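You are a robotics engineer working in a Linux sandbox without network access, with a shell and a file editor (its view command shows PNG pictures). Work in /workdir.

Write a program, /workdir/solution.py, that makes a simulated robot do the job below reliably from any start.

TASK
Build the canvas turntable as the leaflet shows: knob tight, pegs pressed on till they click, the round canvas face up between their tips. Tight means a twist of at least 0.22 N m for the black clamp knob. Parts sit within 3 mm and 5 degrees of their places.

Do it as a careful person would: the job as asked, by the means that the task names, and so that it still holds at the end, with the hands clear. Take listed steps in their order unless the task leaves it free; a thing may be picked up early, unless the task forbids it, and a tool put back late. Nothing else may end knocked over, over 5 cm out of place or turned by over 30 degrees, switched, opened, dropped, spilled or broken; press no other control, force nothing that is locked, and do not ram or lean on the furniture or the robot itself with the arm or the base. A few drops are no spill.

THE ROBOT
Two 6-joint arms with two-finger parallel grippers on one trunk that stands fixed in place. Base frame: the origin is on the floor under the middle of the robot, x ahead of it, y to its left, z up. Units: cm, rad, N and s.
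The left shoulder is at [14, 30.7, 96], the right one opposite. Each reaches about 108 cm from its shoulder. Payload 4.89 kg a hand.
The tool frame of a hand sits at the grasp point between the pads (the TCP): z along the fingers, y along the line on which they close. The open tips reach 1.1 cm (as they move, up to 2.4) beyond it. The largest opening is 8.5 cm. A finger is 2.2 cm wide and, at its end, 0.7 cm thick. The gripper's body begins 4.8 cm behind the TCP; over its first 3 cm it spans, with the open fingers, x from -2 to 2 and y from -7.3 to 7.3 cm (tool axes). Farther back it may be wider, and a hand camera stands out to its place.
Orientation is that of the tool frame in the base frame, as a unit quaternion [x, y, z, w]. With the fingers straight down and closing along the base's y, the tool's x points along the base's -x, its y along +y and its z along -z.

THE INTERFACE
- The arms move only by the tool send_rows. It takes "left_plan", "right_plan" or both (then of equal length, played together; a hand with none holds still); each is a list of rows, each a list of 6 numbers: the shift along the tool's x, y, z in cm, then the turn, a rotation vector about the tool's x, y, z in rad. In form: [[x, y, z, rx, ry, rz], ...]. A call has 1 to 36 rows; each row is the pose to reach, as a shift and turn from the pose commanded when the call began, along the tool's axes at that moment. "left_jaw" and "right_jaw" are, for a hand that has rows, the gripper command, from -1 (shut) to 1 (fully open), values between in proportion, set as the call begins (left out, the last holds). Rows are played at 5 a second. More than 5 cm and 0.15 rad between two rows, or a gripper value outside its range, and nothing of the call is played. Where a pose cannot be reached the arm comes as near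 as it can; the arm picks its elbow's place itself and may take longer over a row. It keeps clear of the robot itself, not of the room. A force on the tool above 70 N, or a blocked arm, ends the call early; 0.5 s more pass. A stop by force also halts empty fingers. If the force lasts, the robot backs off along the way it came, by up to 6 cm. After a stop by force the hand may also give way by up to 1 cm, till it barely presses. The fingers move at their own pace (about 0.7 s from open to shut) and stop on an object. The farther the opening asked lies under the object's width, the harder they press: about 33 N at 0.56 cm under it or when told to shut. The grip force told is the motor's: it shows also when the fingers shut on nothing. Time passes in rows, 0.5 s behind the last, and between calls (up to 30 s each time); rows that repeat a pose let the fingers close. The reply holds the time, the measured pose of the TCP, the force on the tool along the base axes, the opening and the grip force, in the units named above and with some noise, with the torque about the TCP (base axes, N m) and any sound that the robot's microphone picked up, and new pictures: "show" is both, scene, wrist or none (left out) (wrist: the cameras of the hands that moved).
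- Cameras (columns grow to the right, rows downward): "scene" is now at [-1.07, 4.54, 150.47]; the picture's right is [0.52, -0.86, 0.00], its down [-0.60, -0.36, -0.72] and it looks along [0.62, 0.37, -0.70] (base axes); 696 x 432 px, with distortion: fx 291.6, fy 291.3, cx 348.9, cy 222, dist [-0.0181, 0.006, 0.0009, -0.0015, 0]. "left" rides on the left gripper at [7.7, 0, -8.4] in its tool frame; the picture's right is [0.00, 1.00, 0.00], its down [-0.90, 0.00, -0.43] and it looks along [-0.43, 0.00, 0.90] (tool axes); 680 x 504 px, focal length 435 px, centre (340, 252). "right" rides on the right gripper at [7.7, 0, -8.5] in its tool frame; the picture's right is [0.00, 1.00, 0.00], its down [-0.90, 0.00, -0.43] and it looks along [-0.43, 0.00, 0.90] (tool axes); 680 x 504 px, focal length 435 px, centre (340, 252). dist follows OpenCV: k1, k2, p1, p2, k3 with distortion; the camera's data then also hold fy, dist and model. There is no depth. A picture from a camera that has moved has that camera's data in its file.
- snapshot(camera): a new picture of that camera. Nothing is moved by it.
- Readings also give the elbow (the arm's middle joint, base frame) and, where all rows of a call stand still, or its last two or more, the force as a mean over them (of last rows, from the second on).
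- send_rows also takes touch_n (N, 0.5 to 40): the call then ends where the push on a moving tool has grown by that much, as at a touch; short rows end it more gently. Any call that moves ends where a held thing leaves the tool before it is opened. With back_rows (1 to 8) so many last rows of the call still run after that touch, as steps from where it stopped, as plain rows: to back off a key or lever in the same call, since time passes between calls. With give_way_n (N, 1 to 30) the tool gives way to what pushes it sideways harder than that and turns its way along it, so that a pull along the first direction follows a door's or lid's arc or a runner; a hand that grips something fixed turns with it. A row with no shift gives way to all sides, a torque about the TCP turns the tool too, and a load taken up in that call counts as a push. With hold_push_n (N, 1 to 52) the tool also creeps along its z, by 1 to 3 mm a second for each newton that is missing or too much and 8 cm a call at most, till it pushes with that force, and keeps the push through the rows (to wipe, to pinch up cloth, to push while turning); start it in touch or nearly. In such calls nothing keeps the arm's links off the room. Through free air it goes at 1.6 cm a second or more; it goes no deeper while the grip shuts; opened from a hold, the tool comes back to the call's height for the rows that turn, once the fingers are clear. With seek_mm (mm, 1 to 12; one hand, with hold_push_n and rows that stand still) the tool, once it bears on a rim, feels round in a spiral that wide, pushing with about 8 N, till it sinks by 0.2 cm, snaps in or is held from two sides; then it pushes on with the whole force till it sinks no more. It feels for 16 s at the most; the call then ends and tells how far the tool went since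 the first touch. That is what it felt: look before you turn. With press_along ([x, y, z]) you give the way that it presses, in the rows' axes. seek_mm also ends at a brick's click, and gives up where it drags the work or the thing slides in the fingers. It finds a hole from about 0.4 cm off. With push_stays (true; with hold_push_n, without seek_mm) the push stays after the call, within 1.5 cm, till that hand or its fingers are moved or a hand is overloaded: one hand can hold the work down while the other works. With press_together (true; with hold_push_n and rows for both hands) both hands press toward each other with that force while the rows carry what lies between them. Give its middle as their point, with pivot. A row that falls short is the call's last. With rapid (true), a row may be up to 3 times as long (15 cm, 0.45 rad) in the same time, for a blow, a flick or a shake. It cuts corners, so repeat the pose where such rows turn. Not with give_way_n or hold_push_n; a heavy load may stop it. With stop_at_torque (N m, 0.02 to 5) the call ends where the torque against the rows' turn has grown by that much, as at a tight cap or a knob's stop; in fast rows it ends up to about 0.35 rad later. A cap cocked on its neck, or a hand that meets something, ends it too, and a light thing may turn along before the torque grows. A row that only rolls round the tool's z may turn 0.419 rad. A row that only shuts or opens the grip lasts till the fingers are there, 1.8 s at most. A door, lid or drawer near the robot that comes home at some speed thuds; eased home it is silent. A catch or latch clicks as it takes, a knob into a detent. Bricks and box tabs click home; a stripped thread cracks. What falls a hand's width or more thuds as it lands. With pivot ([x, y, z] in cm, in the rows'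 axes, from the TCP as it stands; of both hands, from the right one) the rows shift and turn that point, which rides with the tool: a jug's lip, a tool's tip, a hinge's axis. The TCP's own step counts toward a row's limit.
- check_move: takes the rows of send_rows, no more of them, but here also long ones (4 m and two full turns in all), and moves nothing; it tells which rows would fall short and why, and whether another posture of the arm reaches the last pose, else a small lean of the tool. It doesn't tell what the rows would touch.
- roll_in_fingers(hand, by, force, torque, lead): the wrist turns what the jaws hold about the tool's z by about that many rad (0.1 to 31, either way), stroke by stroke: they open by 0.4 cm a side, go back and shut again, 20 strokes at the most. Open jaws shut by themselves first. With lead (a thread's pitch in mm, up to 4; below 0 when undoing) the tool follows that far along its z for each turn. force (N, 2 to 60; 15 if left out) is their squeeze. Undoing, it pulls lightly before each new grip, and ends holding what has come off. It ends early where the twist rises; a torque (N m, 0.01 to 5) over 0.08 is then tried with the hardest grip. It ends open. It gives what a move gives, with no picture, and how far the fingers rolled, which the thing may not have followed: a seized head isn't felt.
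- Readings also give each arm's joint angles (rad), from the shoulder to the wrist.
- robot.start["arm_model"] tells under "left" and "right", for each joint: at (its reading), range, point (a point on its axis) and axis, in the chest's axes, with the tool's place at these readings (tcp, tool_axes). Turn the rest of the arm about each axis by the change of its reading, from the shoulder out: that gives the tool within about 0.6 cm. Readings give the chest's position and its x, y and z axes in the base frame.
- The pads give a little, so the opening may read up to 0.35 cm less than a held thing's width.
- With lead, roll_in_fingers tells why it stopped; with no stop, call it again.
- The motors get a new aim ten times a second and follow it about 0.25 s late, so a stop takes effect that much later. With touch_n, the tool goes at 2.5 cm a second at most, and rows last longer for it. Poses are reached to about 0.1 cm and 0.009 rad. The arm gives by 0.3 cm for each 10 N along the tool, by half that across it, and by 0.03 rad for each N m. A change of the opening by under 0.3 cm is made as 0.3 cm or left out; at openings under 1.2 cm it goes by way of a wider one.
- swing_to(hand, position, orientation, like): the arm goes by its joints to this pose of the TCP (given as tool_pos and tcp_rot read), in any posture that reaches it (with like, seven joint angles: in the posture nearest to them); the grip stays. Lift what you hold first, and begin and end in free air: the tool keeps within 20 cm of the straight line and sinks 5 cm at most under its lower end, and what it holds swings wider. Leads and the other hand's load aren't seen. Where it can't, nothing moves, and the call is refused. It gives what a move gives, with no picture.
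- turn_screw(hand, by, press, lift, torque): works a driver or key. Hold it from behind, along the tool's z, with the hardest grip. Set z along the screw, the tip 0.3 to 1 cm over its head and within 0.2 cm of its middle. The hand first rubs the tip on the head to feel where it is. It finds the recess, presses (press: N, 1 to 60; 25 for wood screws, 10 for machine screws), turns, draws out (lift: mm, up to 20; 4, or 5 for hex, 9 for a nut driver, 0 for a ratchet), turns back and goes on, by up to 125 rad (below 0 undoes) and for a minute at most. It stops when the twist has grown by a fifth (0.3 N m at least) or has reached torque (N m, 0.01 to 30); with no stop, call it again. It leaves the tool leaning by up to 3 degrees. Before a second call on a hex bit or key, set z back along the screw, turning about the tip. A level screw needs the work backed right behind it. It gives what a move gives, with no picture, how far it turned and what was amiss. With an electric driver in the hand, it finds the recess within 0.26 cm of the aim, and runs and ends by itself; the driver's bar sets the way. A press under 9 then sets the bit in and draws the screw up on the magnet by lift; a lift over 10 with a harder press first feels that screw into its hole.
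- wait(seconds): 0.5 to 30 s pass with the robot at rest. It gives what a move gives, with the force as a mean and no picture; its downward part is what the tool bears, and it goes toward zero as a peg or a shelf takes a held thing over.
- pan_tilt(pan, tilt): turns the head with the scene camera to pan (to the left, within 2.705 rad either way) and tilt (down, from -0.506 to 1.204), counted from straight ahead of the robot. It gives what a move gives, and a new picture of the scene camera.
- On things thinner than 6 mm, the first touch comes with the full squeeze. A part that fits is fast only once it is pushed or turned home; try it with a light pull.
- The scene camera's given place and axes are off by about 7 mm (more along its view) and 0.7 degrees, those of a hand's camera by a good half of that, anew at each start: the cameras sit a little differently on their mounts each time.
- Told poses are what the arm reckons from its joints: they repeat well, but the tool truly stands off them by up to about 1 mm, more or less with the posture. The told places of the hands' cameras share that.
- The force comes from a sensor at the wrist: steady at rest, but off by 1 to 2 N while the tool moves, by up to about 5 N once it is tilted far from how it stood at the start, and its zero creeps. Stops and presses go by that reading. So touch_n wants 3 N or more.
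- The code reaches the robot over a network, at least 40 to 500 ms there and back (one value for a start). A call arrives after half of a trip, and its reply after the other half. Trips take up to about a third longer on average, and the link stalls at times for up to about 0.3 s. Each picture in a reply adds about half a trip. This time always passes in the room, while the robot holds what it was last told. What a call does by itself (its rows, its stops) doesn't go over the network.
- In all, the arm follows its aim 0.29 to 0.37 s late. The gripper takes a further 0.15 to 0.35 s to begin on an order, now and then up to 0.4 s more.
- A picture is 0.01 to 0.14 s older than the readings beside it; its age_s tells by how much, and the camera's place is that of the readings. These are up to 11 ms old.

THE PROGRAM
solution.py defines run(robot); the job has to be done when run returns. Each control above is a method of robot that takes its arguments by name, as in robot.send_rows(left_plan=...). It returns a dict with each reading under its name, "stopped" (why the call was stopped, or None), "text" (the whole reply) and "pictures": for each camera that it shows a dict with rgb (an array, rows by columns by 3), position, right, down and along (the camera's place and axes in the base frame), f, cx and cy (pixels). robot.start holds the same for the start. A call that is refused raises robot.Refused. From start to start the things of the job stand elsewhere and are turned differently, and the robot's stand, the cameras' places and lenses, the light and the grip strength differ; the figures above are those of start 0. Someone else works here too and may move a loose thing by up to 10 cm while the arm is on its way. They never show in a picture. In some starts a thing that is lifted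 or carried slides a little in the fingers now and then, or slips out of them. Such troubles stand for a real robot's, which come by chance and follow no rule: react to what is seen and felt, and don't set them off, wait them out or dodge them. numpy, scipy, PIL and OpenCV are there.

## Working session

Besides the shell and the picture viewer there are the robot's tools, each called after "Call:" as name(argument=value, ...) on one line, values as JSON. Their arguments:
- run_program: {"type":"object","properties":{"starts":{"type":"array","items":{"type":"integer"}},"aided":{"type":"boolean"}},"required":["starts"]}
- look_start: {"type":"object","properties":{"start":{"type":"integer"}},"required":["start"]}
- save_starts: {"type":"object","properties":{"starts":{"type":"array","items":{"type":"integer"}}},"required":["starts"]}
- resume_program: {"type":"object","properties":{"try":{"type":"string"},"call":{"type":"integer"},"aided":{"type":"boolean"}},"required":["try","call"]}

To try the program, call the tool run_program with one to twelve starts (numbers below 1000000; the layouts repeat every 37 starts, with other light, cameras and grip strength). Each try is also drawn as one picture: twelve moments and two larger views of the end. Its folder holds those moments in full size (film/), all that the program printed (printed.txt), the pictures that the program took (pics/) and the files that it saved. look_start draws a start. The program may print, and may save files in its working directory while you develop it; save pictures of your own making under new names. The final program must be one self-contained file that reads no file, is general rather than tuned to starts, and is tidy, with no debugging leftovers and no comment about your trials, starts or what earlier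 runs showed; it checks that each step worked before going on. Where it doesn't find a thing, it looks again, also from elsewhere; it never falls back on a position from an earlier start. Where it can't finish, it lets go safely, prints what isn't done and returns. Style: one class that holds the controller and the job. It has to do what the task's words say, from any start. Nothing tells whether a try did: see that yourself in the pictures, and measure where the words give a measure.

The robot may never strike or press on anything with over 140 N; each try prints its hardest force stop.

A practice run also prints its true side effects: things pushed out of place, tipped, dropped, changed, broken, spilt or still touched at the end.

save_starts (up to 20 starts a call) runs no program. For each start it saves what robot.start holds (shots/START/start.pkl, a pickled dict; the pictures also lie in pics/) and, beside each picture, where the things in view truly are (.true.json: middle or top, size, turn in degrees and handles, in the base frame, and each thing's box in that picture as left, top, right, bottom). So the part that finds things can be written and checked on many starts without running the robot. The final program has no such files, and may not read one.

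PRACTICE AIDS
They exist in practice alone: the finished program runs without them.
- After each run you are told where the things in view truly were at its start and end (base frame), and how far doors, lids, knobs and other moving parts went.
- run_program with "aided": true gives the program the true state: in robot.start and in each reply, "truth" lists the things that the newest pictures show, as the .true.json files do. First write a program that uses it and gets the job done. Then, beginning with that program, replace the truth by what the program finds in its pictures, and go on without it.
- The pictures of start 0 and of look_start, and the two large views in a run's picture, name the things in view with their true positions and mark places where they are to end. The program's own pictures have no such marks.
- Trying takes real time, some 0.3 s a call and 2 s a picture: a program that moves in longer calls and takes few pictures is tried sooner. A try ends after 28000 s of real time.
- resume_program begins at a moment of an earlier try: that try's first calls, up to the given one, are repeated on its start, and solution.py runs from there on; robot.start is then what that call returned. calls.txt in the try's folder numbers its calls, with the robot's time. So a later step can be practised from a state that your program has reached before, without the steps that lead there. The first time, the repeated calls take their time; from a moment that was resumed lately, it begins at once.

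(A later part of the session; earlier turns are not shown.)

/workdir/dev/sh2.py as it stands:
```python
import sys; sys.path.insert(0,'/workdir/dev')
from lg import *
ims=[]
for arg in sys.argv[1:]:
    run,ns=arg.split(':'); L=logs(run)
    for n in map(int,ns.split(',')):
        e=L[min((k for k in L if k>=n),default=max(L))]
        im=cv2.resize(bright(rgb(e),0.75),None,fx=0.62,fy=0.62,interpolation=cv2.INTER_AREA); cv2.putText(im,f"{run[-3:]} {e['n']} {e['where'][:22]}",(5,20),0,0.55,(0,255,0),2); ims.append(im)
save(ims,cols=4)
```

Call:
run_program(starts=[132,133,134,135,136,137,138,139,140,141], aided=true)

```text
start 132: the program ran to its end; ended at 2052 s after 849 calls; force stops 0; side effects: tt peg1 on the floor; picture: runs/036_start132/film.png
truly, at the start (base frame, cm): turntable foot middle [62.8, 54.9, 77.2], turned -79.0 degrees; bronze thrust washer middle [41.5, 81.5, 75.9], turned -45.0 degrees; ball bearing middle [73.8, 33.8, 75.4], turned -51.0 degrees; aluminium platter middle [50.9, 73.5, 78.7], turned -25.0 degrees; purple turntable arm middle [31.1, 70.1, 76.6], turned 45.0 degrees; purple turntable arm middle [34.9, 66.2, 76.6], turned -135.0 degrees; purple turntable arm middle [38.7, 62.4, 76.6], turned -135.0 degrees; purple turntable arm middle [42.5, 58.6, 76.6], turned 45.0 degrees; yellow clamp ring middle [78.8, 27.8, 75.5], turned -51.0 degrees; round blank canvas middle [89.6, 35.1, 79.7], turned -51.0 degrees; black clamp knob middle [84.3, 21.0, 75.8], turned -51.0 degrees; orange canvas peg middle [68.6, 28.3, 77.2], turned -51.0 degrees; orange canvas peg middle [72.0, 24.1, 77.2], turned -51.0 degrees; orange canvas peg middle [75.5, 20.0, 77.2], turned -51.0 degrees; orange canvas peg middle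 [78.9, 15.8, 77.2], turned -51.0 degrees; arm board middle [42.8, 70.3, 75.4], turned -45.0 degrees
truly, at the end (base frame, cm): turntable foot middle [62.8, 54.9, 77.2], turned -79.0 degrees; aluminium platter middle [62.7, 54.9, 81.4], turned -19.0 degrees; purple turntable arm middle [68.2, 53.1, 82.1], turned -17.0 degrees; purple turntable arm middle [57.4, 56.7, 82.1], turned 163.0 degrees; purple turntable arm middle [61.0, 49.5, 82.1], turned -106.0 degrees; purple turntable arm middle [64.6, 60.3, 82.1], turned 71.0 degrees; yellow clamp ring middle [62.7, 54.9, 82.6], turned 60.0 degrees; round blank canvas middle [89.6, 35.1, 79.7], turned -51.0 degrees; black clamp knob middle [62.7, 54.9, 84.1], turned -28.0 degrees; orange canvas peg middle [65.4, 62.7, 84.4], turned 36.0 degrees; orange canvas peg middle [32.6, -9.3, 1.2], turned -37.0 degrees; orange canvas peg middle [54.9, 57.5, 84.4], turned -62.0 degrees; orange canvas peg middle [60.2, 47.0, 84.4], turned 30.0 degrees; turntable leaflet middle [80.0, 78.2, 87.3], turned -48.0 degrees; arm board middle [42.8, 70.3, 75.4], turned -45.0 degrees; canvas board middle [83.8, 30.3, 76.4], turned -51.0 degrees
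truly, parts that move: violet bottle lid turns from 0 (shut) to 150 (open) degrees: 0 at the start, 0 to 0 on the way, 0 at the end; teal bottle lid turns from 0 (shut) to 150 (open) degrees: 0 at the start, 0 to 0 on the way, 0 at the end
The washer slipped from the fingers.
washer FAILED@31 washer@53 bearing@73 DROP@81 The platter slipped from the fingers.
platter FAILED@85 platter@103 DROP@111 The arm slipped from the fingers.
arm FAILED@115 arm@133 arm@149 arm@165 arm@181 DROP@190 The ring slipped from the fingers.
ring FAILED@194 ring@214 DROP@223 The knob slipped from the fingers.
knob FAILED@227 knob FAILED@247 knob FAILED@266 knob@324 peg@346 DROP@355 The peg slipped from the fingers.
peg FAILED@359 peg FAILED@379 peg@400 peg@421 peg FAILED@439 peg FAILED@497 peg FAILED@555 peg FAILED@615 peg FAILED@673 The peg slipped from the fingers.
peg FAILED@733 The peg isn't to be found.
peg FAILED@757 The peg isn't to be found.
peg FAILED@775 The peg isn't to be found.
peg FAILED@793 The peg isn't to be found.
peg FAILED@811 The peg isn't to be found.
peg FAILED@829 The peg isn't to be found.
peg FAILED@847 Stopped: the peg won't go into its place. Not done: peg, canvas.

start 133: the program ran to its end; ended at 923 s after 426 calls; force stops 0; side effects: none; picture: runs/036_start133/film.png
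truly, at the start (base frame, cm): turntable foot middle [66.7, 53.0, 77.2], turned -49.0 degrees; bronze thrust washer middle [41.1, 80.6, 75.9], turned -40.0 degrees; ball bearing middle [72.4, 33.1, 75.4], turned -47.0 degrees; aluminium platter middle [51.2, 73.4, 78.7], turned -20.0 degrees; purple turntable arm middle [31.6, 68.4, 76.6], turned 50.0 degrees; purple turntable arm middle [35.7, 64.9, 76.6], turned -130.0 degrees; purple turntable arm middle [39.9, 61.4, 76.6], turned -130.0 degrees; purple turntable arm middle [44.0, 57.9, 76.6], turned 50.0 degrees; yellow clamp ring middle [77.7, 27.4, 75.5], turned -47.0 degrees; round blank canvas middle [88.1, 35.4, 79.7], turned -47.0 degrees; black clamp knob middle [83.6, 21.0, 75.8], turned -47.0 degrees; orange canvas peg middle [67.5, 27.4, 77.2], turned -47.0 degrees; orange canvas peg middle [71.2, 23.4, 77.2], turned -47.0 degrees; orange canvas peg middle [74.9, 19.5, 77.2], turned -47.0 degrees; orange canvas peg middle [78.5, 15.5, 77.2], turned -47.0 degrees; arm board middle [43.3, 69.6, 75.4], turned -40.0 degrees
truly, at the end (base frame, cm): turntable foot middle [66.7, 53.0, 77.2], turned -49.0 degrees; aluminium platter middle [66.7, 53.0, 81.4], turned -45.0 degrees; purple turntable arm middle [70.7, 49.0, 82.1], turned -46.0 degrees; purple turntable arm middle [62.7, 49.0, 82.1], turned -133.0 degrees; purple turntable arm middle [62.7, 57.1, 82.1], turned 135.0 degrees; round blank canvas middle [66.7, 52.9, 86.6], turned -72.0 degrees; orange canvas peg middle [72.6, 58.8, 84.4], turned -1.0 degrees; orange canvas peg middle [60.9, 58.9, 84.4], turned -88.0 degrees; orange canvas peg middle [60.9, 47.1, 84.3], turned 5.0 degrees; orange canvas peg middle [72.5, 47.2, 84.4], turned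 -83.0 degrees; turntable leaflet middle [84.6, 75.7, 87.3], turned -57.0 degrees; canvas board middle [82.6, 30.3, 76.4], turned -47.0 degrees
truly, parts that move: gold bottle lid turns from 0 (shut) to 150 (open) degrees: 0 at the start, 0 to 0 on the way, 0 at the end; berry bottle lid turns from 0 (shut) to 150 (open) degrees: 0 at the start, 0 to 0 on the way, 0 at the end
DROP@29 The washer slipped from the fingers.
washer FAILED@33 washer@53 bearing@73 DROP@82 The platter slipped from the fingers.
platter FAILED@86 platter@108 arm@124 DROP@133 The arm slipped from the fingers.
arm FAILED@137 arm FAILED@157 arm@173 arm@191 arm@207 DROP@216 The ring slipped from the fingers.
ring FAILED@220 ring@240 knob@299 peg@321 peg@355 peg@376 peg@397 canvas@426 The turntable is built.

start 134: the program ran to its end; ended at 1019 s after 431 calls; force stops 0; side effects: none; picture: runs/036_start134/film.png
truly, at the start (base frame, cm): turntable foot middle [66.7, 51.0, 77.2], turned -67.0 degrees; bronze thrust washer middle [42.3, 80.8, 75.9], turned -41.0 degrees; ball bearing middle [72.5, 33.5, 75.4], turned -45.0 degrees; aluminium platter middle [52.2, 73.5, 78.7], turned -21.0 degrees; purple turntable arm middle [32.7, 68.7, 76.6], turned 49.0 degrees; purple turntable arm middle [36.7, 65.2, 76.6], turned -131.0 degrees; purple turntable arm middle [40.8, 61.6, 76.6], turned -131.0 degrees; purple turntable arm middle [44.8, 58.1, 76.6], turned 49.0 degrees; yellow clamp ring middle [78.0, 27.9, 75.5], turned -45.0 degrees; round blank canvas middle [88.1, 36.2, 79.7], turned -45.0 degrees; black clamp knob middle [84.1, 21.7, 75.8], turned -45.0 degrees; orange canvas peg middle [67.8, 27.6, 77.2], turned -45.0 degrees; orange canvas peg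 middle [71.6, 23.8, 77.2], turned -45.0 degrees; orange canvas peg middle [75.4, 19.9, 77.2], turned -45.0 degrees; orange canvas peg middle [79.2, 16.1, 77.2], turned -45.0 degrees; arm board middle [44.3, 69.8, 75.4], turned -41.0 degrees
truly, at the end (base frame, cm): turntable foot middle [66.7, 51.0, 77.2], turned -67.0 degrees; aluminium platter middle [66.7, 51.0, 81.4], turned -37.0 degrees; purple turntable arm middle [63.3, 46.4, 82.1], turned -124.0 degrees; purple turntable arm middle [62.2, 54.4, 82.1], turned 143.0 degrees; round blank canvas middle [66.6, 51.0, 86.6], turned -62.0 degrees; orange canvas peg middle [71.6, 57.6, 84.4], turned 9.0 degrees; orange canvas peg middle [60.1, 56.0, 84.4], turned -79.0 degrees; orange canvas peg middle [61.9, 44.3, 84.4], turned 145.0 degrees; orange canvas peg middle [73.3, 46.1, 84.4], turned -73.0 degrees; turntable leaflet middle [88.6, 70.1, 87.3], turned -52.0 degrees; canvas board middle [82.8, 30.9, 76.4], turned -45.0 degrees
truly, parts that move: berry bottle lid turns from 0 (shut) to 150 (open) degrees: 0 at the start, 0 to 0 on the way, 0 at the end; violet bottle lid turns from 0 (shut) to 150 (open) degrees: 0 at the start, 0 to 0 on the way, 0 at the end
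DROP@29 The washer slipped from the fingers.
washer FAILED@33 washer@59 bearing FAILED@65 bearing@90 platter@106 DROP@115 The arm slipped from the fingers.
arm FAILED@119 arm@135 arm@157 arm@173 arm@189 DROP@198 The ring slipped from the fingers.
ring FAILED@202 ring@222 knob@282 peg@304 peg@324 DROP@333 The peg slipped from the fingers.
peg FAILED@337 peg FAILED@357 peg@377 peg@399 canvas@431 The turntable is built.

start 135: the program ran to its end; ended at 911 s after 434 calls; force stops 0; side effects: none; picture: runs/036_start135/film.png
truly, at the start (base frame, cm): turntable foot middle [66.5, 46.9, 77.2], turned -46.0 degrees; bronze thrust washer middle [41.5, 81.5, 75.9], turned -45.0 degrees; ball bearing middle [72.8, 32.5, 75.4], turned -45.0 degrees; aluminium platter middle [50.9, 73.5, 78.7], turned -25.0 degrees; purple turntable arm middle [31.1, 70.1, 76.6], turned 45.0 degrees; purple turntable arm middle [34.9, 66.2, 76.6], turned -135.0 degrees; purple turntable arm middle [38.7, 62.4, 76.6], turned -135.0 degrees; purple turntable arm middle [42.5, 58.6, 76.6], turned 45.0 degrees; yellow clamp ring middle [78.4, 27.0, 75.5], turned -45.0 degrees; round blank canvas middle [88.4, 35.3, 79.7], turned -45.0 degrees; black clamp knob middle [84.5, 20.8, 75.8], turned -45.0 degrees; orange canvas peg middle [68.2, 26.6, 77.2], turned -45.0 degrees; orange canvas peg middle [72.0, 22.8, 77.2], turned -45.0 degrees; orange canvas peg middle [75.8, 18.9, 77.2], turned -45.0 degrees; orange canvas peg middle [79.6, 15.1, 77.2], turned -45.0 degrees; arm board middle [42.8, 70.3, 75.4], turned -45.0 degrees
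truly, at the end (base frame, cm): turntable foot middle [66.5, 46.9, 77.2], turned -46.0 degrees; aluminium platter middle [66.4, 46.8, 81.4], turned -37.0 degrees; purple turntable arm middle [61.9, 50.2, 82.1], turned 144.0 degrees; purple turntable arm middle [63.1, 42.2, 82.1], turned -124.0 degrees; round blank canvas middle [66.4, 46.9, 86.6], turned -63.0 degrees; orange canvas peg middle [71.3, 53.5, 84.4], turned 10.0 degrees; orange canvas peg middle [59.8, 51.8, 84.4], turned -77.0 degrees; orange canvas peg middle [61.6, 40.1, 84.4], turned 15.0 degrees; orange canvas peg middle [73.1, 41.9, 84.4], turned -79.0 degrees; turntable leaflet middle [90.3, 68.0, 87.3], turned -39.0 degrees; canvas board middle [83.1, 30.0, 76.4], turned -45.0 degrees
truly, parts that move: berry bottle lid turns from 0 (shut) to 150 (open) degrees: 0 at the start, 0 to 0 on the way, 0 at the end
washer@36 DROP@45 The bearing slipped from the fingers.
bearing FAILED@49 bearing@73 platter@89 arm@105 DROP@114 The arm slipped from the fingers.
arm FAILED@118 arm@138 arm@154 arm@170 ring@186 DROP@195 The knob slipped from the fingers.
knob FAILED@199 knob@263 peg@285 peg@306 peg@327 peg FAILED@333 peg@359 canvas FAILED@403 canvas@434 The turntable is built.

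start 136: the program ran to its end; ended at 709 s after 246 calls; force stops 0; side effects: none; picture: runs/036_start136/film.png
truly, at the start (base frame, cm): turntable foot middle [61.5, 46.1, 77.2], turned -43.0 degrees; bronze thrust washer middle [42.2, 80.7, 75.9], turned -41.0 degrees; ball bearing middle [71.7, 32.8, 75.4], turned -45.0 degrees; aluminium platter middle [52.2, 73.5, 78.7], turned -21.0 degrees; purple turntable arm middle [32.7, 68.5, 76.6], turned 49.0 degrees; purple turntable arm middle [36.8, 65.0, 76.6], turned -131.0 degrees; purple turntable arm middle [40.8, 61.5, 76.6], turned -131.0 degrees; purple turntable arm middle [44.9, 58.0, 76.6], turned 49.0 degrees; yellow clamp ring middle [77.2, 27.3, 75.5], turned -45.0 degrees; round blank canvas middle [87.3, 35.6, 79.7], turned -45.0 degrees; black clamp knob middle [83.3, 21.1, 75.8], turned -45.0 degrees; orange canvas peg middle [67.0, 26.9, 77.2], turned -45.0 degrees; orange canvas peg middle [70.8, 23.0, 77.2], turned -45.0 degrees; orange canvas peg middle [74.6, 19.2, 77.2], turned -45.0 degrees; orange canvas peg middle [78.5, 15.4, 77.2], turned -45.0 degrees; arm board middle [44.3, 69.7, 75.4], turned -41.0 degrees
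truly, at the end (base frame, cm): turntable foot middle [61.5, 46.1, 77.2], turned -43.0 degrees; aluminium platter middle [61.5, 46.0, 81.4], turned -38.0 degrees; purple turntable arm middle [52.4, 52.2, 75.1], turned -125.0 degrees; purple turntable arm middle [65.1, 50.5, 82.1], turned 52.0 degrees; yellow clamp ring middle [77.2, 27.3, 75.5], turned -45.0 degrees; round blank canvas middle [87.3, 35.6, 79.7], turned -45.0 degrees; black clamp knob middle [83.3, 21.1, 75.8], turned -45.0 degrees; orange canvas peg middle [67.0, 26.9, 77.2], turned -45.0 degrees; orange canvas peg middle [70.8, 23.0, 77.2], turned -45.0 degrees; orange canvas peg middle [74.6, 19.2, 77.2], turned -45.0 degrees; orange canvas peg middle [78.5, 15.4, 77.2], turned -45.0 degrees; canvas board middle [82.0, 30.3, 76.4], turned -45.0 degrees; turntable leaflet middle [84.2, 73.1, 87.3], turned -45.0 degrees; arm board middle [44.3, 69.7, 75.4], turned -41.0 degrees
washer@39 DROP@48 The bearing slipped from the fingers.
bearing FAILED@52 bearing@76 platter@92 arm@108 DROP@117 The arm slipped from the fingers.
arm FAILED@121 arm FAILED@134 arm FAILED@145 arm FAILED@156 arm FAILED@167 arm FAILED@178 arm FAILED@189 arm FAILED@200 arm FAILED@211 arm FAILED@222 arm FAILED@233 arm FAILED@244 Stopped: the arm won't go into its place. Not done: arm, arm, arm, ring, knob, peg, peg, peg, peg, canvas.

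start 137: the program ran to its end; ended at 855 s after 343 calls; force stops 0; side effects: none; picture: runs/036_start137/film.png
truly, at the start (base frame, cm): turntable foot middle [64.4, 47.1, 77.2], turned -46.0 degrees; bronze thrust washer middle [41.1, 82.1, 75.9], turned -42.0 degrees; ball bearing middle [71.8, 32.1, 75.4], turned -49.0 degrees; aluminium platter middle [50.9, 74.6, 78.7], turned -22.0 degrees; purple turntable arm middle [31.2, 70.1, 76.6], turned 48.0 degrees; purple turntable arm middle [35.2, 66.5, 76.6], turned -132.0 degrees; purple turntable arm middle [39.2, 62.9, 76.6], turned -132.0 degrees; purple turntable arm middle [43.3, 59.3, 76.6], turned 48.0 degrees; yellow clamp ring middle [76.9, 26.2, 75.5], turned -49.0 degrees; round blank canvas middle [87.5, 33.9, 79.7], turned -49.0 degrees; black clamp knob middle [82.6, 19.7, 75.8], turned -49.0 degrees; orange canvas peg middle [66.7, 26.5, 77.2], turned -49.0 degrees; orange canvas peg middle [70.3, 22.4, 77.2], turned -49.0 degrees; orange canvas peg middle [73.8, 18.3, 77.2], turned -49.0 degrees; orange canvas peg middle [77.4, 14.3, 77.2], turned -49.0 degrees; arm board middle [42.9, 71.0, 75.4], turned -42.0 degrees
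truly, at the end (base frame, cm): turntable foot middle [64.4, 47.1, 77.2], turned -46.0 degrees; aluminium platter middle [64.4, 47.1, 81.4], turned -34.0 degrees; purple turntable arm middle [69.1, 44.0, 82.1], turned -33.0 degrees; purple turntable arm middle [59.7, 50.3, 82.1], turned 147.0 degrees; purple turntable arm middle [61.2, 42.4, 82.1], turned -123.0 degrees; purple turntable arm middle [67.5, 51.9, 82.1], turned 56.0 degrees; yellow clamp ring middle [64.4, 47.1, 82.6], turned -50.0 degrees; round blank canvas middle [87.5, 33.9, 79.7], turned -49.0 degrees; black clamp knob middle [79.3, 30.2, 77.1], turned -15.0 degrees; orange canvas peg middle [66.7, 26.5, 77.2], turned -49.0 degrees; orange canvas peg middle [70.3, 22.4, 77.2], turned -49.0 degrees; orange canvas peg middle [73.8, 18.3, 77.2], turned -49.0 degrees; orange canvas peg middle [77.4, 14.3, 77.2], turned -49.0 degrees; turntable leaflet middle [80.9, 74.2, 87.3], turned -45.0 degrees; canvas board middle [81.8, 29.0, 76.4], turned -49.0 degrees; arm board middle [42.9, 71.0, 75.4], turned -42.0 degrees
truly, parts that move: berry bottle lid turns from 0 (shut) to 150 (open) degrees: 0 at the start, 0 to 0 on the way, 0 at the end; violet bottle lid turns from 0 (shut) to 150 (open) degrees: 0 at the start, 0 to 0 on the way, 0 at the end
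washer@36 The bearing slipped from the fingers.
bearing FAILED@45 DROP@58 The bearing slipped from the fingers.
bearing FAILED@62 bearing@85 platter@101 The arm slipped from the fingers.
arm FAILED@110 arm@128 arm@146 arm@162 The arm slipped from the fingers.
arm FAILED@173 arm FAILED@193 arm@211 ring@227 DROP@236 The knob slipped from the fingers.
knob FAILED@240 knob FAILED@251 knob FAILED@260 knob FAILED@269 knob FAILED@278 knob FAILED@287 knob FAILED@296 knob FAILED@305 knob FAILED@314 knob FAILED@323 knob FAILED@332 knob FAILED@341 Stopped: the knob won't go into its place. Not done: knob, peg, peg, peg, peg, canvas.

start 138: the program ran to its end; ended at 257 s after 118 calls; force stops 0; side effects: none; picture: runs/036_start138/film.png
truly, at the start (base frame, cm): turntable foot middle [61.1, 53.8, 77.2], turned -81.0 degrees; ball bearing middle [72.7, 32.4, 75.4], turned -44.0 degrees; aluminium platter middle [50.9, 73.5, 78.7], turned -25.0 degrees; purple turntable arm middle [31.1, 70.1, 76.6], turned 45.0 degrees; purple turntable arm middle [34.9, 66.2, 76.6], turned -135.0 degrees; purple turntable arm middle [38.7, 62.4, 76.6], turned -135.0 degrees; purple turntable arm middle [42.5, 58.6, 76.6], turned 45.0 degrees; yellow clamp ring middle [78.3, 27.0, 75.5], turned -44.0 degrees; round blank canvas middle [88.2, 35.4, 79.7], turned -44.0 degrees; black clamp knob middle [84.5, 20.9, 75.8], turned -44.0 degrees; orange canvas peg middle [68.1, 26.4, 77.2], turned -44.0 degrees; orange canvas peg middle [72.0, 22.6, 77.2], turned -44.0 degrees; orange canvas peg middle [75.8, 18.9, 77.2], turned -44.0 degrees; orange canvas peg middle [79.7, 15.1, 77.2], turned -44.0 degrees; arm board middle [42.8, 70.3, 75.4], turned -45.0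 degrees; teal bottle lid middle [83.4, -21.6, 77.8], turned to 0.0 degrees (shut 0.0, open 150.0)
truly, at the end (base frame, cm): turntable foot middle [61.1, 53.8, 77.2], turned -81.0 degrees; bronze thrust washer middle [41.2, 81.5, 76.2], turned 105.0 degrees; ball bearing middle [72.7, 32.4, 75.4], turned -44.0 degrees; aluminium platter middle [50.9, 73.5, 78.7], turned -25.0 degrees; purple turntable arm middle [31.1, 70.1, 76.6], turned 45.0 degrees; yellow clamp ring middle [78.3, 27.0, 75.5], turned -44.0 degrees; round blank canvas middle [88.2, 35.4, 79.7], turned -44.0 degrees; black clamp knob middle [84.5, 20.9, 75.8], turned -44.0 degrees; orange canvas peg middle [68.1, 26.4, 77.2], turned -44.0 degrees; orange canvas peg middle [72.0, 22.6, 77.2], turned -44.0 degrees; orange canvas peg middle [75.8, 18.9, 77.2], turned -44.0 degrees; orange canvas peg middle [79.7, 15.1, 77.2], turned -44.0 degrees; turntable leaflet middle [87.3, 68.4, 87.3], turned -41.0 degrees; arm board middle [42.8, 70.3, 75.4], turned -45.0 degrees; canvas board middle [83.0, 30.1, 76.4], turned -44.0 degrees
truly, parts that move: teal bottle lid turns from 0 (shut) to 150 (open) degrees: 0 at the start, 0 to 0 on the way, 0 at the end
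DROP@28 The washer slipped from the fingers.
washer FAILED@32 washer FAILED@42 washer FAILED@50 washer FAILED@68 washer FAILED@74 washer FAILED@80 washer FAILED@86 washer FAILED@92 washer FAILED@98 washer FAILED@104 washer FAILED@110 washer FAILED@116 Stopped: the washer won't go into its place. Not done: washer, bearing, platter, arm, arm, arm, arm, ring, knob, peg, peg, peg, peg, canvas.

start 139: the program ran to its end; ended at 1118 s after 525 calls; force stops 0; side effects: none; picture: runs/036_start139/film.png
truly, at the start (base frame, cm): turntable foot middle [63.0, 53.5, 77.2], turned -36.0 degrees; ball bearing middle [74.4, 33.9, 75.4], turned -49.0 degrees; aluminium platter middle [51.2, 73.3, 78.7], turned -23.0 degrees; purple turntable arm middle [31.4, 69.1, 76.6], turned 47.0 degrees; purple turntable arm middle [35.4, 65.4, 76.6], turned -133.0 degrees; purple turntable arm middle [39.4, 61.8, 76.6], turned -133.0 degrees; purple turntable arm middle [43.3, 58.1, 76.6], turned 47.0 degrees; yellow clamp ring middle [79.5, 28.0, 75.5], turned -49.0 degrees; round blank canvas middle [90.2, 35.6, 79.7], turned -49.0 degrees; black clamp knob middle [85.2, 21.4, 75.8], turned -49.0 degrees; orange canvas peg middle [69.4, 28.3, 77.2], turned -49.0 degrees; orange canvas peg middle [72.9, 24.3, 77.2], turned -49.0 degrees; orange canvas peg middle [76.4, 20.2, 77.2], turned -49.0 degrees; orange canvas peg middle [80.0, 16.1, 77.2], turned -49.0 degrees; arm board middle [43.2, 69.8, 75.4], turned -43.0 degrees
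truly, at the end (base frame, cm): turntable foot middle [63.0, 53.5, 77.2], turned -36.0 degrees; aluminium platter middle [63.0, 53.5, 81.4], turned -34.0 degrees; purple turntable arm middle [58.3, 56.7, 82.1], turned 146.0 degrees; purple turntable arm middle [59.9, 48.8, 82.1], turned -121.0 degrees; round blank canvas middle [62.9, 53.5, 86.6], turned -60.0 degrees; orange canvas peg middle [67.5, 60.4, 84.4], turned 23.0 degrees; orange canvas peg middle [56.1, 58.1, 84.4], turned -95.0 degrees; orange canvas peg middle [69.9, 49.1, 84.4], turned 35.0 degrees; orange canvas peg middle [58.5, 46.6, 84.4], turned 16.0 degrees; turntable leaflet middle [90.1, 68.6, 87.3], turned -47.0 degrees; arm board middle [43.2, 69.8, 75.4], turned -43.0 degrees; canvas board middle [84.5, 30.7, 76.4], turned -49.0 degrees
truly, parts that move: berry bottle lid turns from 0 (shut) to 150 (open) degrees: 0 at the start, 0 to 0 on the way, 0 at the end
washer@36 DROP@44 The bearing slipped from the fingers.
bearing FAILED@48 bearing@72 platter@88 DROP@97 The arm slipped from the fingers.
arm FAILED@101 The arm slipped from the fingers.
arm FAILED@114 arm FAILED@138 arm@156 arm@172 arm@188 arm@204 DROP@213 The ring slipped from the fingers.
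ring FAILED@217 ring@237 knob@297 peg@319 peg FAILED@325 peg@351 DROP@360 The peg slipped from the fingers.
peg FAILED@364 peg FAILED@387 peg@408 peg FAILED@426 The peg slipped from the fingers.
peg FAILED@437 peg FAILED@457 peg FAILED@475 peg@496 canvas@525 The turntable is built.

start 140: the program ran to its end; ended at 994 s after 416 calls; force stops 0; side effects: none; picture: runs/036_start140/film.png
truly, at the start (base frame, cm): turntable foot middle [57.6, 51.3, 77.2], turned -34.0 degrees; bronze thrust washer middle [41.5, 81.5, 75.9], turned -45.0 degrees; ball bearing middle [70.9, 32.0, 75.4], turned -43.0 degrees; aluminium platter middle [50.9, 73.5, 78.7], turned -25.0 degrees; purple turntable arm middle [31.1, 70.1, 76.6], turned 45.0 degrees; purple turntable arm middle [34.9, 66.2, 76.6], turned -135.0 degrees; purple turntable arm middle [38.7, 62.4, 76.6], turned -135.0 degrees; purple turntable arm middle [42.5, 58.6, 76.6], turned 45.0 degrees; yellow clamp ring middle [76.6, 26.7, 75.5], turned -43.0 degrees; round blank canvas middle [86.3, 35.5, 79.7], turned -43.0 degrees; black clamp knob middle [83.0, 20.8, 75.8], turned -43.0 degrees; orange canvas peg middle [66.5, 25.9, 77.2], turned -43.0 degrees; orange canvas peg middle [70.4, 22.2, 77.2], turned -43.0 degrees; orange canvas peg middle [74.4, 18.6, 77.2], turned -43.0 degrees; orange canvas peg middle [78.3, 14.9, 77.2], turned -43.0 degrees; arm board middle [42.8, 70.3, 75.4], turned -45.0 degrees
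truly, at the end (base frame, cm): turntable foot middle [57.6, 51.3, 77.2], turned -34.0 degrees; aluminium platter middle [57.6, 51.4, 81.4], turned -32.0 degrees; purple turntable arm middle [52.7, 54.3, 82.1], turned 149.0 degrees; purple turntable arm middle [54.6, 46.5, 82.1], turned -119.0 degrees; round blank canvas middle [57.7, 51.3, 86.6], turned -59.0 degrees; orange canvas peg middle [64.6, 47.1, 84.4], turned -15.0 degrees; orange canvas peg middle [61.9, 58.4, 84.4], turned 22.0 degrees; orange canvas peg middle [50.5, 55.6, 84.4], turned -66.0 degrees; orange canvas peg middle [53.4, 44.3, 84.4], turned 26.0 degrees; turntable leaflet middle [88.2, 66.5, 87.3], turned -45.0 degrees; arm board middle [42.8, 70.4, 75.4], turned -45.0 degrees; canvas board middle [81.2, 29.9, 76.4], turned -43.0 degrees
truly, parts that move: gold bottle lid turns from 0 (shut) to 150 (open) degrees: 0 at the start, 0 to 0 on the way, 0 at the end; berry bottle lid turns from 0 (shut) to 150 (open) degrees: 0 at the start, 0 to 0 on the way, 0 at the end; violet bottle lid turns from 0 (shut) to 150 (open) degrees: 0 at the start, 0 to 0 on the way, 0 at the end
washer@36 DROP@44 The bearing slipped from the fingers.
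bearing FAILED@48 bearing@71 platter@87 DROP@96 The arm slipped from the fingers.
arm FAILED@100 arm FAILED@118 arm@134 arm@150 arm@166 arm@182 ring FAILED@188 ring@208 knob@267 DROP@276 The peg slipped from the fingers.
peg FAILED@280 peg@304 peg@326 peg@347 peg FAILED@365 peg@387 canvas@416 The turntable is built.

start 141: the program ran to its end; ended at 681 s after 272 calls; force stops 0; side effects: none; picture: runs/036_start141/film.png
truly, at the start (base frame, cm): turntable foot middle [59.8, 49.8, 77.2], turned -58.0 degrees; bronze thrust washer middle [41.2, 81.4, 75.9], turned -43.0 degrees; ball bearing middle [73.8, 33.3, 75.4], turned -51.0 degrees; aluminium platter middle [50.8, 73.7, 78.7], turned -23.0 degrees; purple turntable arm middle [31.1, 69.6, 76.6], turned 47.0 degrees; purple turntable arm middle [35.1, 65.9, 76.6], turned -133.0 degrees; purple turntable arm middle [39.0, 62.2, 76.6], turned -133.0 degrees; purple turntable arm middle [43.0, 58.5, 76.6], turned 47.0 degrees; yellow clamp ring middle [78.7, 27.3, 75.5], turned -51.0 degrees; round blank canvas middle [89.5, 34.6, 79.7], turned -51.0 degrees; black clamp knob middle [84.2, 20.5, 75.8], turned -51.0 degrees; orange canvas peg middle [68.5, 27.8, 77.2], turned -51.0 degrees; orange canvas peg middle [72.0, 23.7, 77.2], turned -51.0 degrees; orange canvas peg middle [75.4, 19.5, 77.2], turned -51.0 degrees; orange canvas peg middle [78.8, 15.3, 77.2], turned -51.0 degrees; arm board middle [42.8, 70.3, 75.4], turned -43.0 degrees
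truly, at the end (base frame, cm): turntable foot middle [59.8, 49.8, 77.2], turned -58.0 degrees; aluminium platter middle [59.8, 49.8, 81.4], turned -30.0 degrees; purple turntable arm middle [64.7, 46.9, 82.1], turned -30.0 degrees; purple turntable arm middle [54.9, 52.7, 82.1], turned 150.0 degrees; purple turntable arm middle [56.9, 44.9, 82.1], turned -120.0 degrees; purple turntable arm middle [62.6, 54.7, 82.1], turned 60.0 degrees; yellow clamp ring middle [59.7, 49.8, 82.6], turned -35.0 degrees; round blank canvas middle [89.5, 34.6, 79.7], turned -51.0 degrees; black clamp knob middle [88.8, 25.0, 75.8], turned -52.0 degrees; orange canvas peg middle [68.5, 27.8, 77.2], turned -51.0 degrees; orange canvas peg middle [72.0, 23.7, 77.2], turned -51.0 degrees; orange canvas peg middle [75.4, 19.5, 77.2], turned -51.0 degrees; orange canvas peg middle [78.8, 15.3, 77.2], turned -51.0 degrees; turntable leaflet middle [91.0, 68.4, 87.3], turned -37.0 degrees; arm board middle [42.8, 70.3, 75.4], turned -43.0 degrees; canvas board middle [83.7, 29.8, 76.4], turned -51.0 degrees
washer@42 bearing@61 platter@77 arm@93 DROP@102 The arm slipped from the fingers.
arm FAILED@106 arm@126 arm@142 arm@158 ring@174 knob FAILED@180 knob FAILED@190 knob FAILED@198 knob FAILED@206 knob FAILED@214 knob FAILED@222 knob FAILED@230 knob FAILED@238 knob FAILED@246 knob FAILED@254 knob FAILED@262 knob FAILED@270 Stopped: the knob won't go into its place. Not done: knob, peg, peg, peg, peg, canvas.
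```

```bash
cd /workdir && cp bak/solution33.py solution.py && awk '/^#/{n=substr($1,2)+0} n>=175&&n<=198{print}' runs/036_start141/trace.txt | grep -v "follow\|look_at_turn" | sed 's/stopped in row.*/STOP/; s/ Mz.* w/ w/' | cut -c1-170; python3 dev/sh2.py 036_start141:176,178,182,184,186,192,194,196
```

```text
#175 t343.2 travel<peer<find n13 {'left_jaw': 0.29} l[86.3, 20.79, 87.53] F[0.2, 0.1, -0.4] w5.55 j7 0.257
#176 LOOK peer<find<grasp
    find (knob) -> P[84.18 20.53 74.9 ] yaw0.0 tilt0.0 sup [0.2  0.18 0.77 0.82] ([84.2, 20.5, 75.8], -51.0, 0)
#177 t346.2 travel<grasp<add n7 {'left_jaw': 0.29} l[84.23, 20.57, 81.06] F[-0.1, -0.4, -0.1] w5.55 j7 0.255
#178 LOOK grasp<add<attempt
    grasp (knob) -> False sup [0.18 0.77 0.82 0.05] 
===== knob FAILED@180
#181 t354.1 travel<peer<find n13 {'left_jaw': 0.29} l[86.5, 20.88, 87.58] F[0.3, -0.5, 0.2] w5.55 j7 0.26
#182 LOOK peer<find<grasp
#183 t357.0 travel<peer<find n8 {'left_jaw': 0.29} l[90.48, 26.34, 87.6] F[0.4, 0.1, -0.3] w5.55 j7 0.675
#184 LOOK peer<find<grasp
#185 t364.4 travel<peer<settled n19  l[88.6, 25.36, 87.33] F[0.2, -0.3, -0.4] w5.55 j7 -1.203
#186 LOOK peer<settled<find
    find (knob) -> P[88.72 25.05 74.9 ] yaw0.0 tilt0.0 sup [0.84 0.11 0.84 0.43] ([88.8, 25.0, 75.8], -52.0, 0)
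#187 t368.6 travel<grasp<add n8 {'left_jaw': 0.29} l[88.73, 25.05, 81.09] F[0.4, -0.1, -0.1] w5.55 j7 -1.571
#188 LOOK grasp<add<attempt
    grasp (knob) -> False sup [0.11 0.84 0.43 0.4 ] 
===== knob FAILED@190
#191 t378.2 travel<peer<find n17 {'left_jaw': 0.29} l[88.72, 22.94, 87.38] F[0.0, 0.1, -0.1] w5.55 j7 -1.545
#192 LOOK peer<find<grasp
#193 t390.3 travel<peer<settled n25  l[88.62, 24.78, 87.11] F[0.2, -0.3, -0.3] w5.55 j7 1.204
#194 LOOK peer<settled<find
    find (knob) -> P[88.73 25.06 74.9 ] yaw1.4 tilt0.0 sup [0.59 0.14 0.59 0.33] ([88.8, 25.0, 75.8], -52.0, 0)
#195 t397.8 travel<grasp<add n25 {'left_jaw': 0.29} l[88.78, 25.0, 81.19] F[0.2, -0.3, 0.0] w5.55 j7 -1.573
#196 LOOK grasp<add<attempt
    grasp (knob) -> False sup [0.14 0.59 0.33 0.39] 
===== knob FAILED@198
```

View /workdir/v.png

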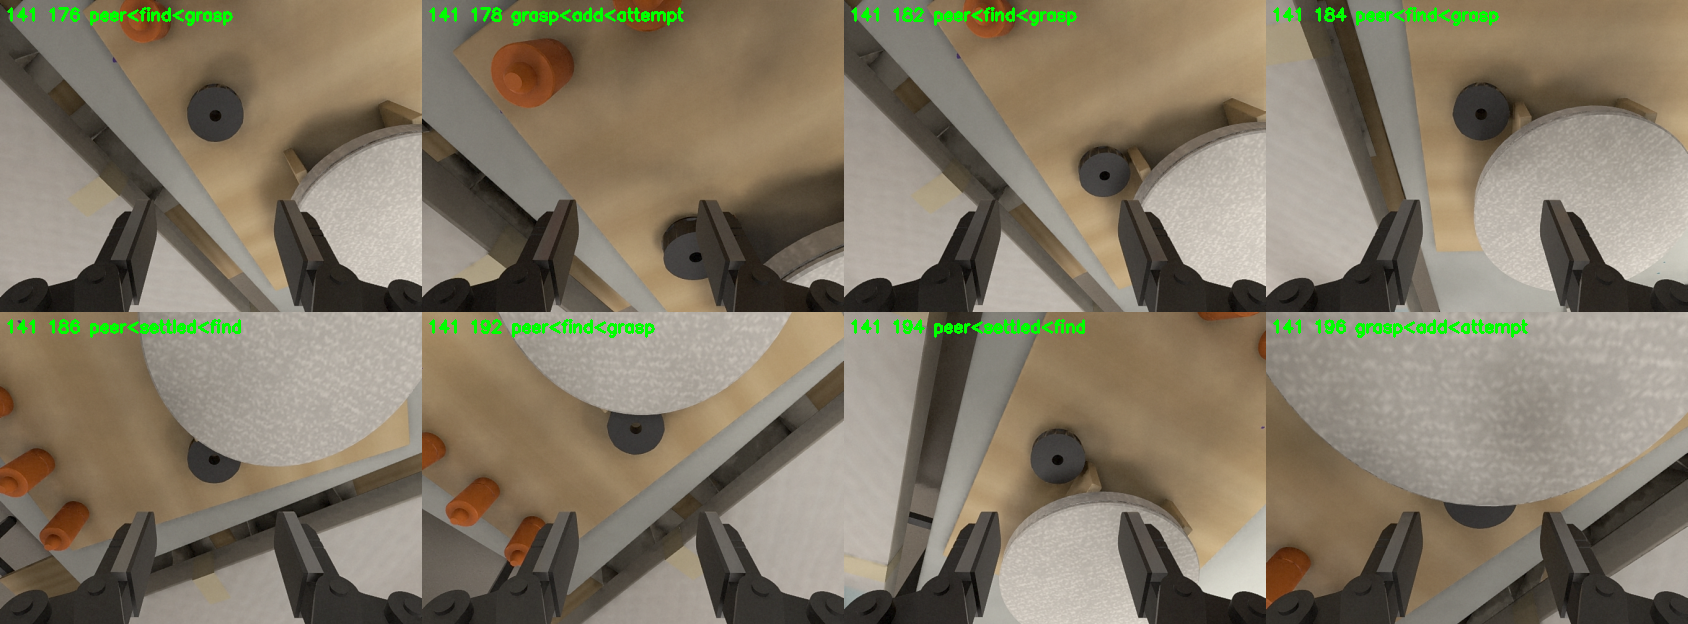

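```bash
cd /workdir; ls; wc -l src/*.py; cmp solution.py bak/solution33.py && echo same; cat mk.sh
```

```text
__pycache__
bak
dev
mk.sh
pics
runs
shots
solution.py
src
start0
tab.py
v.png
v2.png
v3.png
   687 src/a_vision.py
  1174 src/b_job.py
    99 src/c_dev.py
  1960 total
same
#!/bin/sh
cd /workdir
if [ "$1" = final ]; then cat src/a_vision.py src/b_job.py > solution.py; else cat src/a_vision.py src/b_job.py src/c_dev.py $2 > solution.py; fi
python3 -m py_compile solution.py && wc -l solution.py
```

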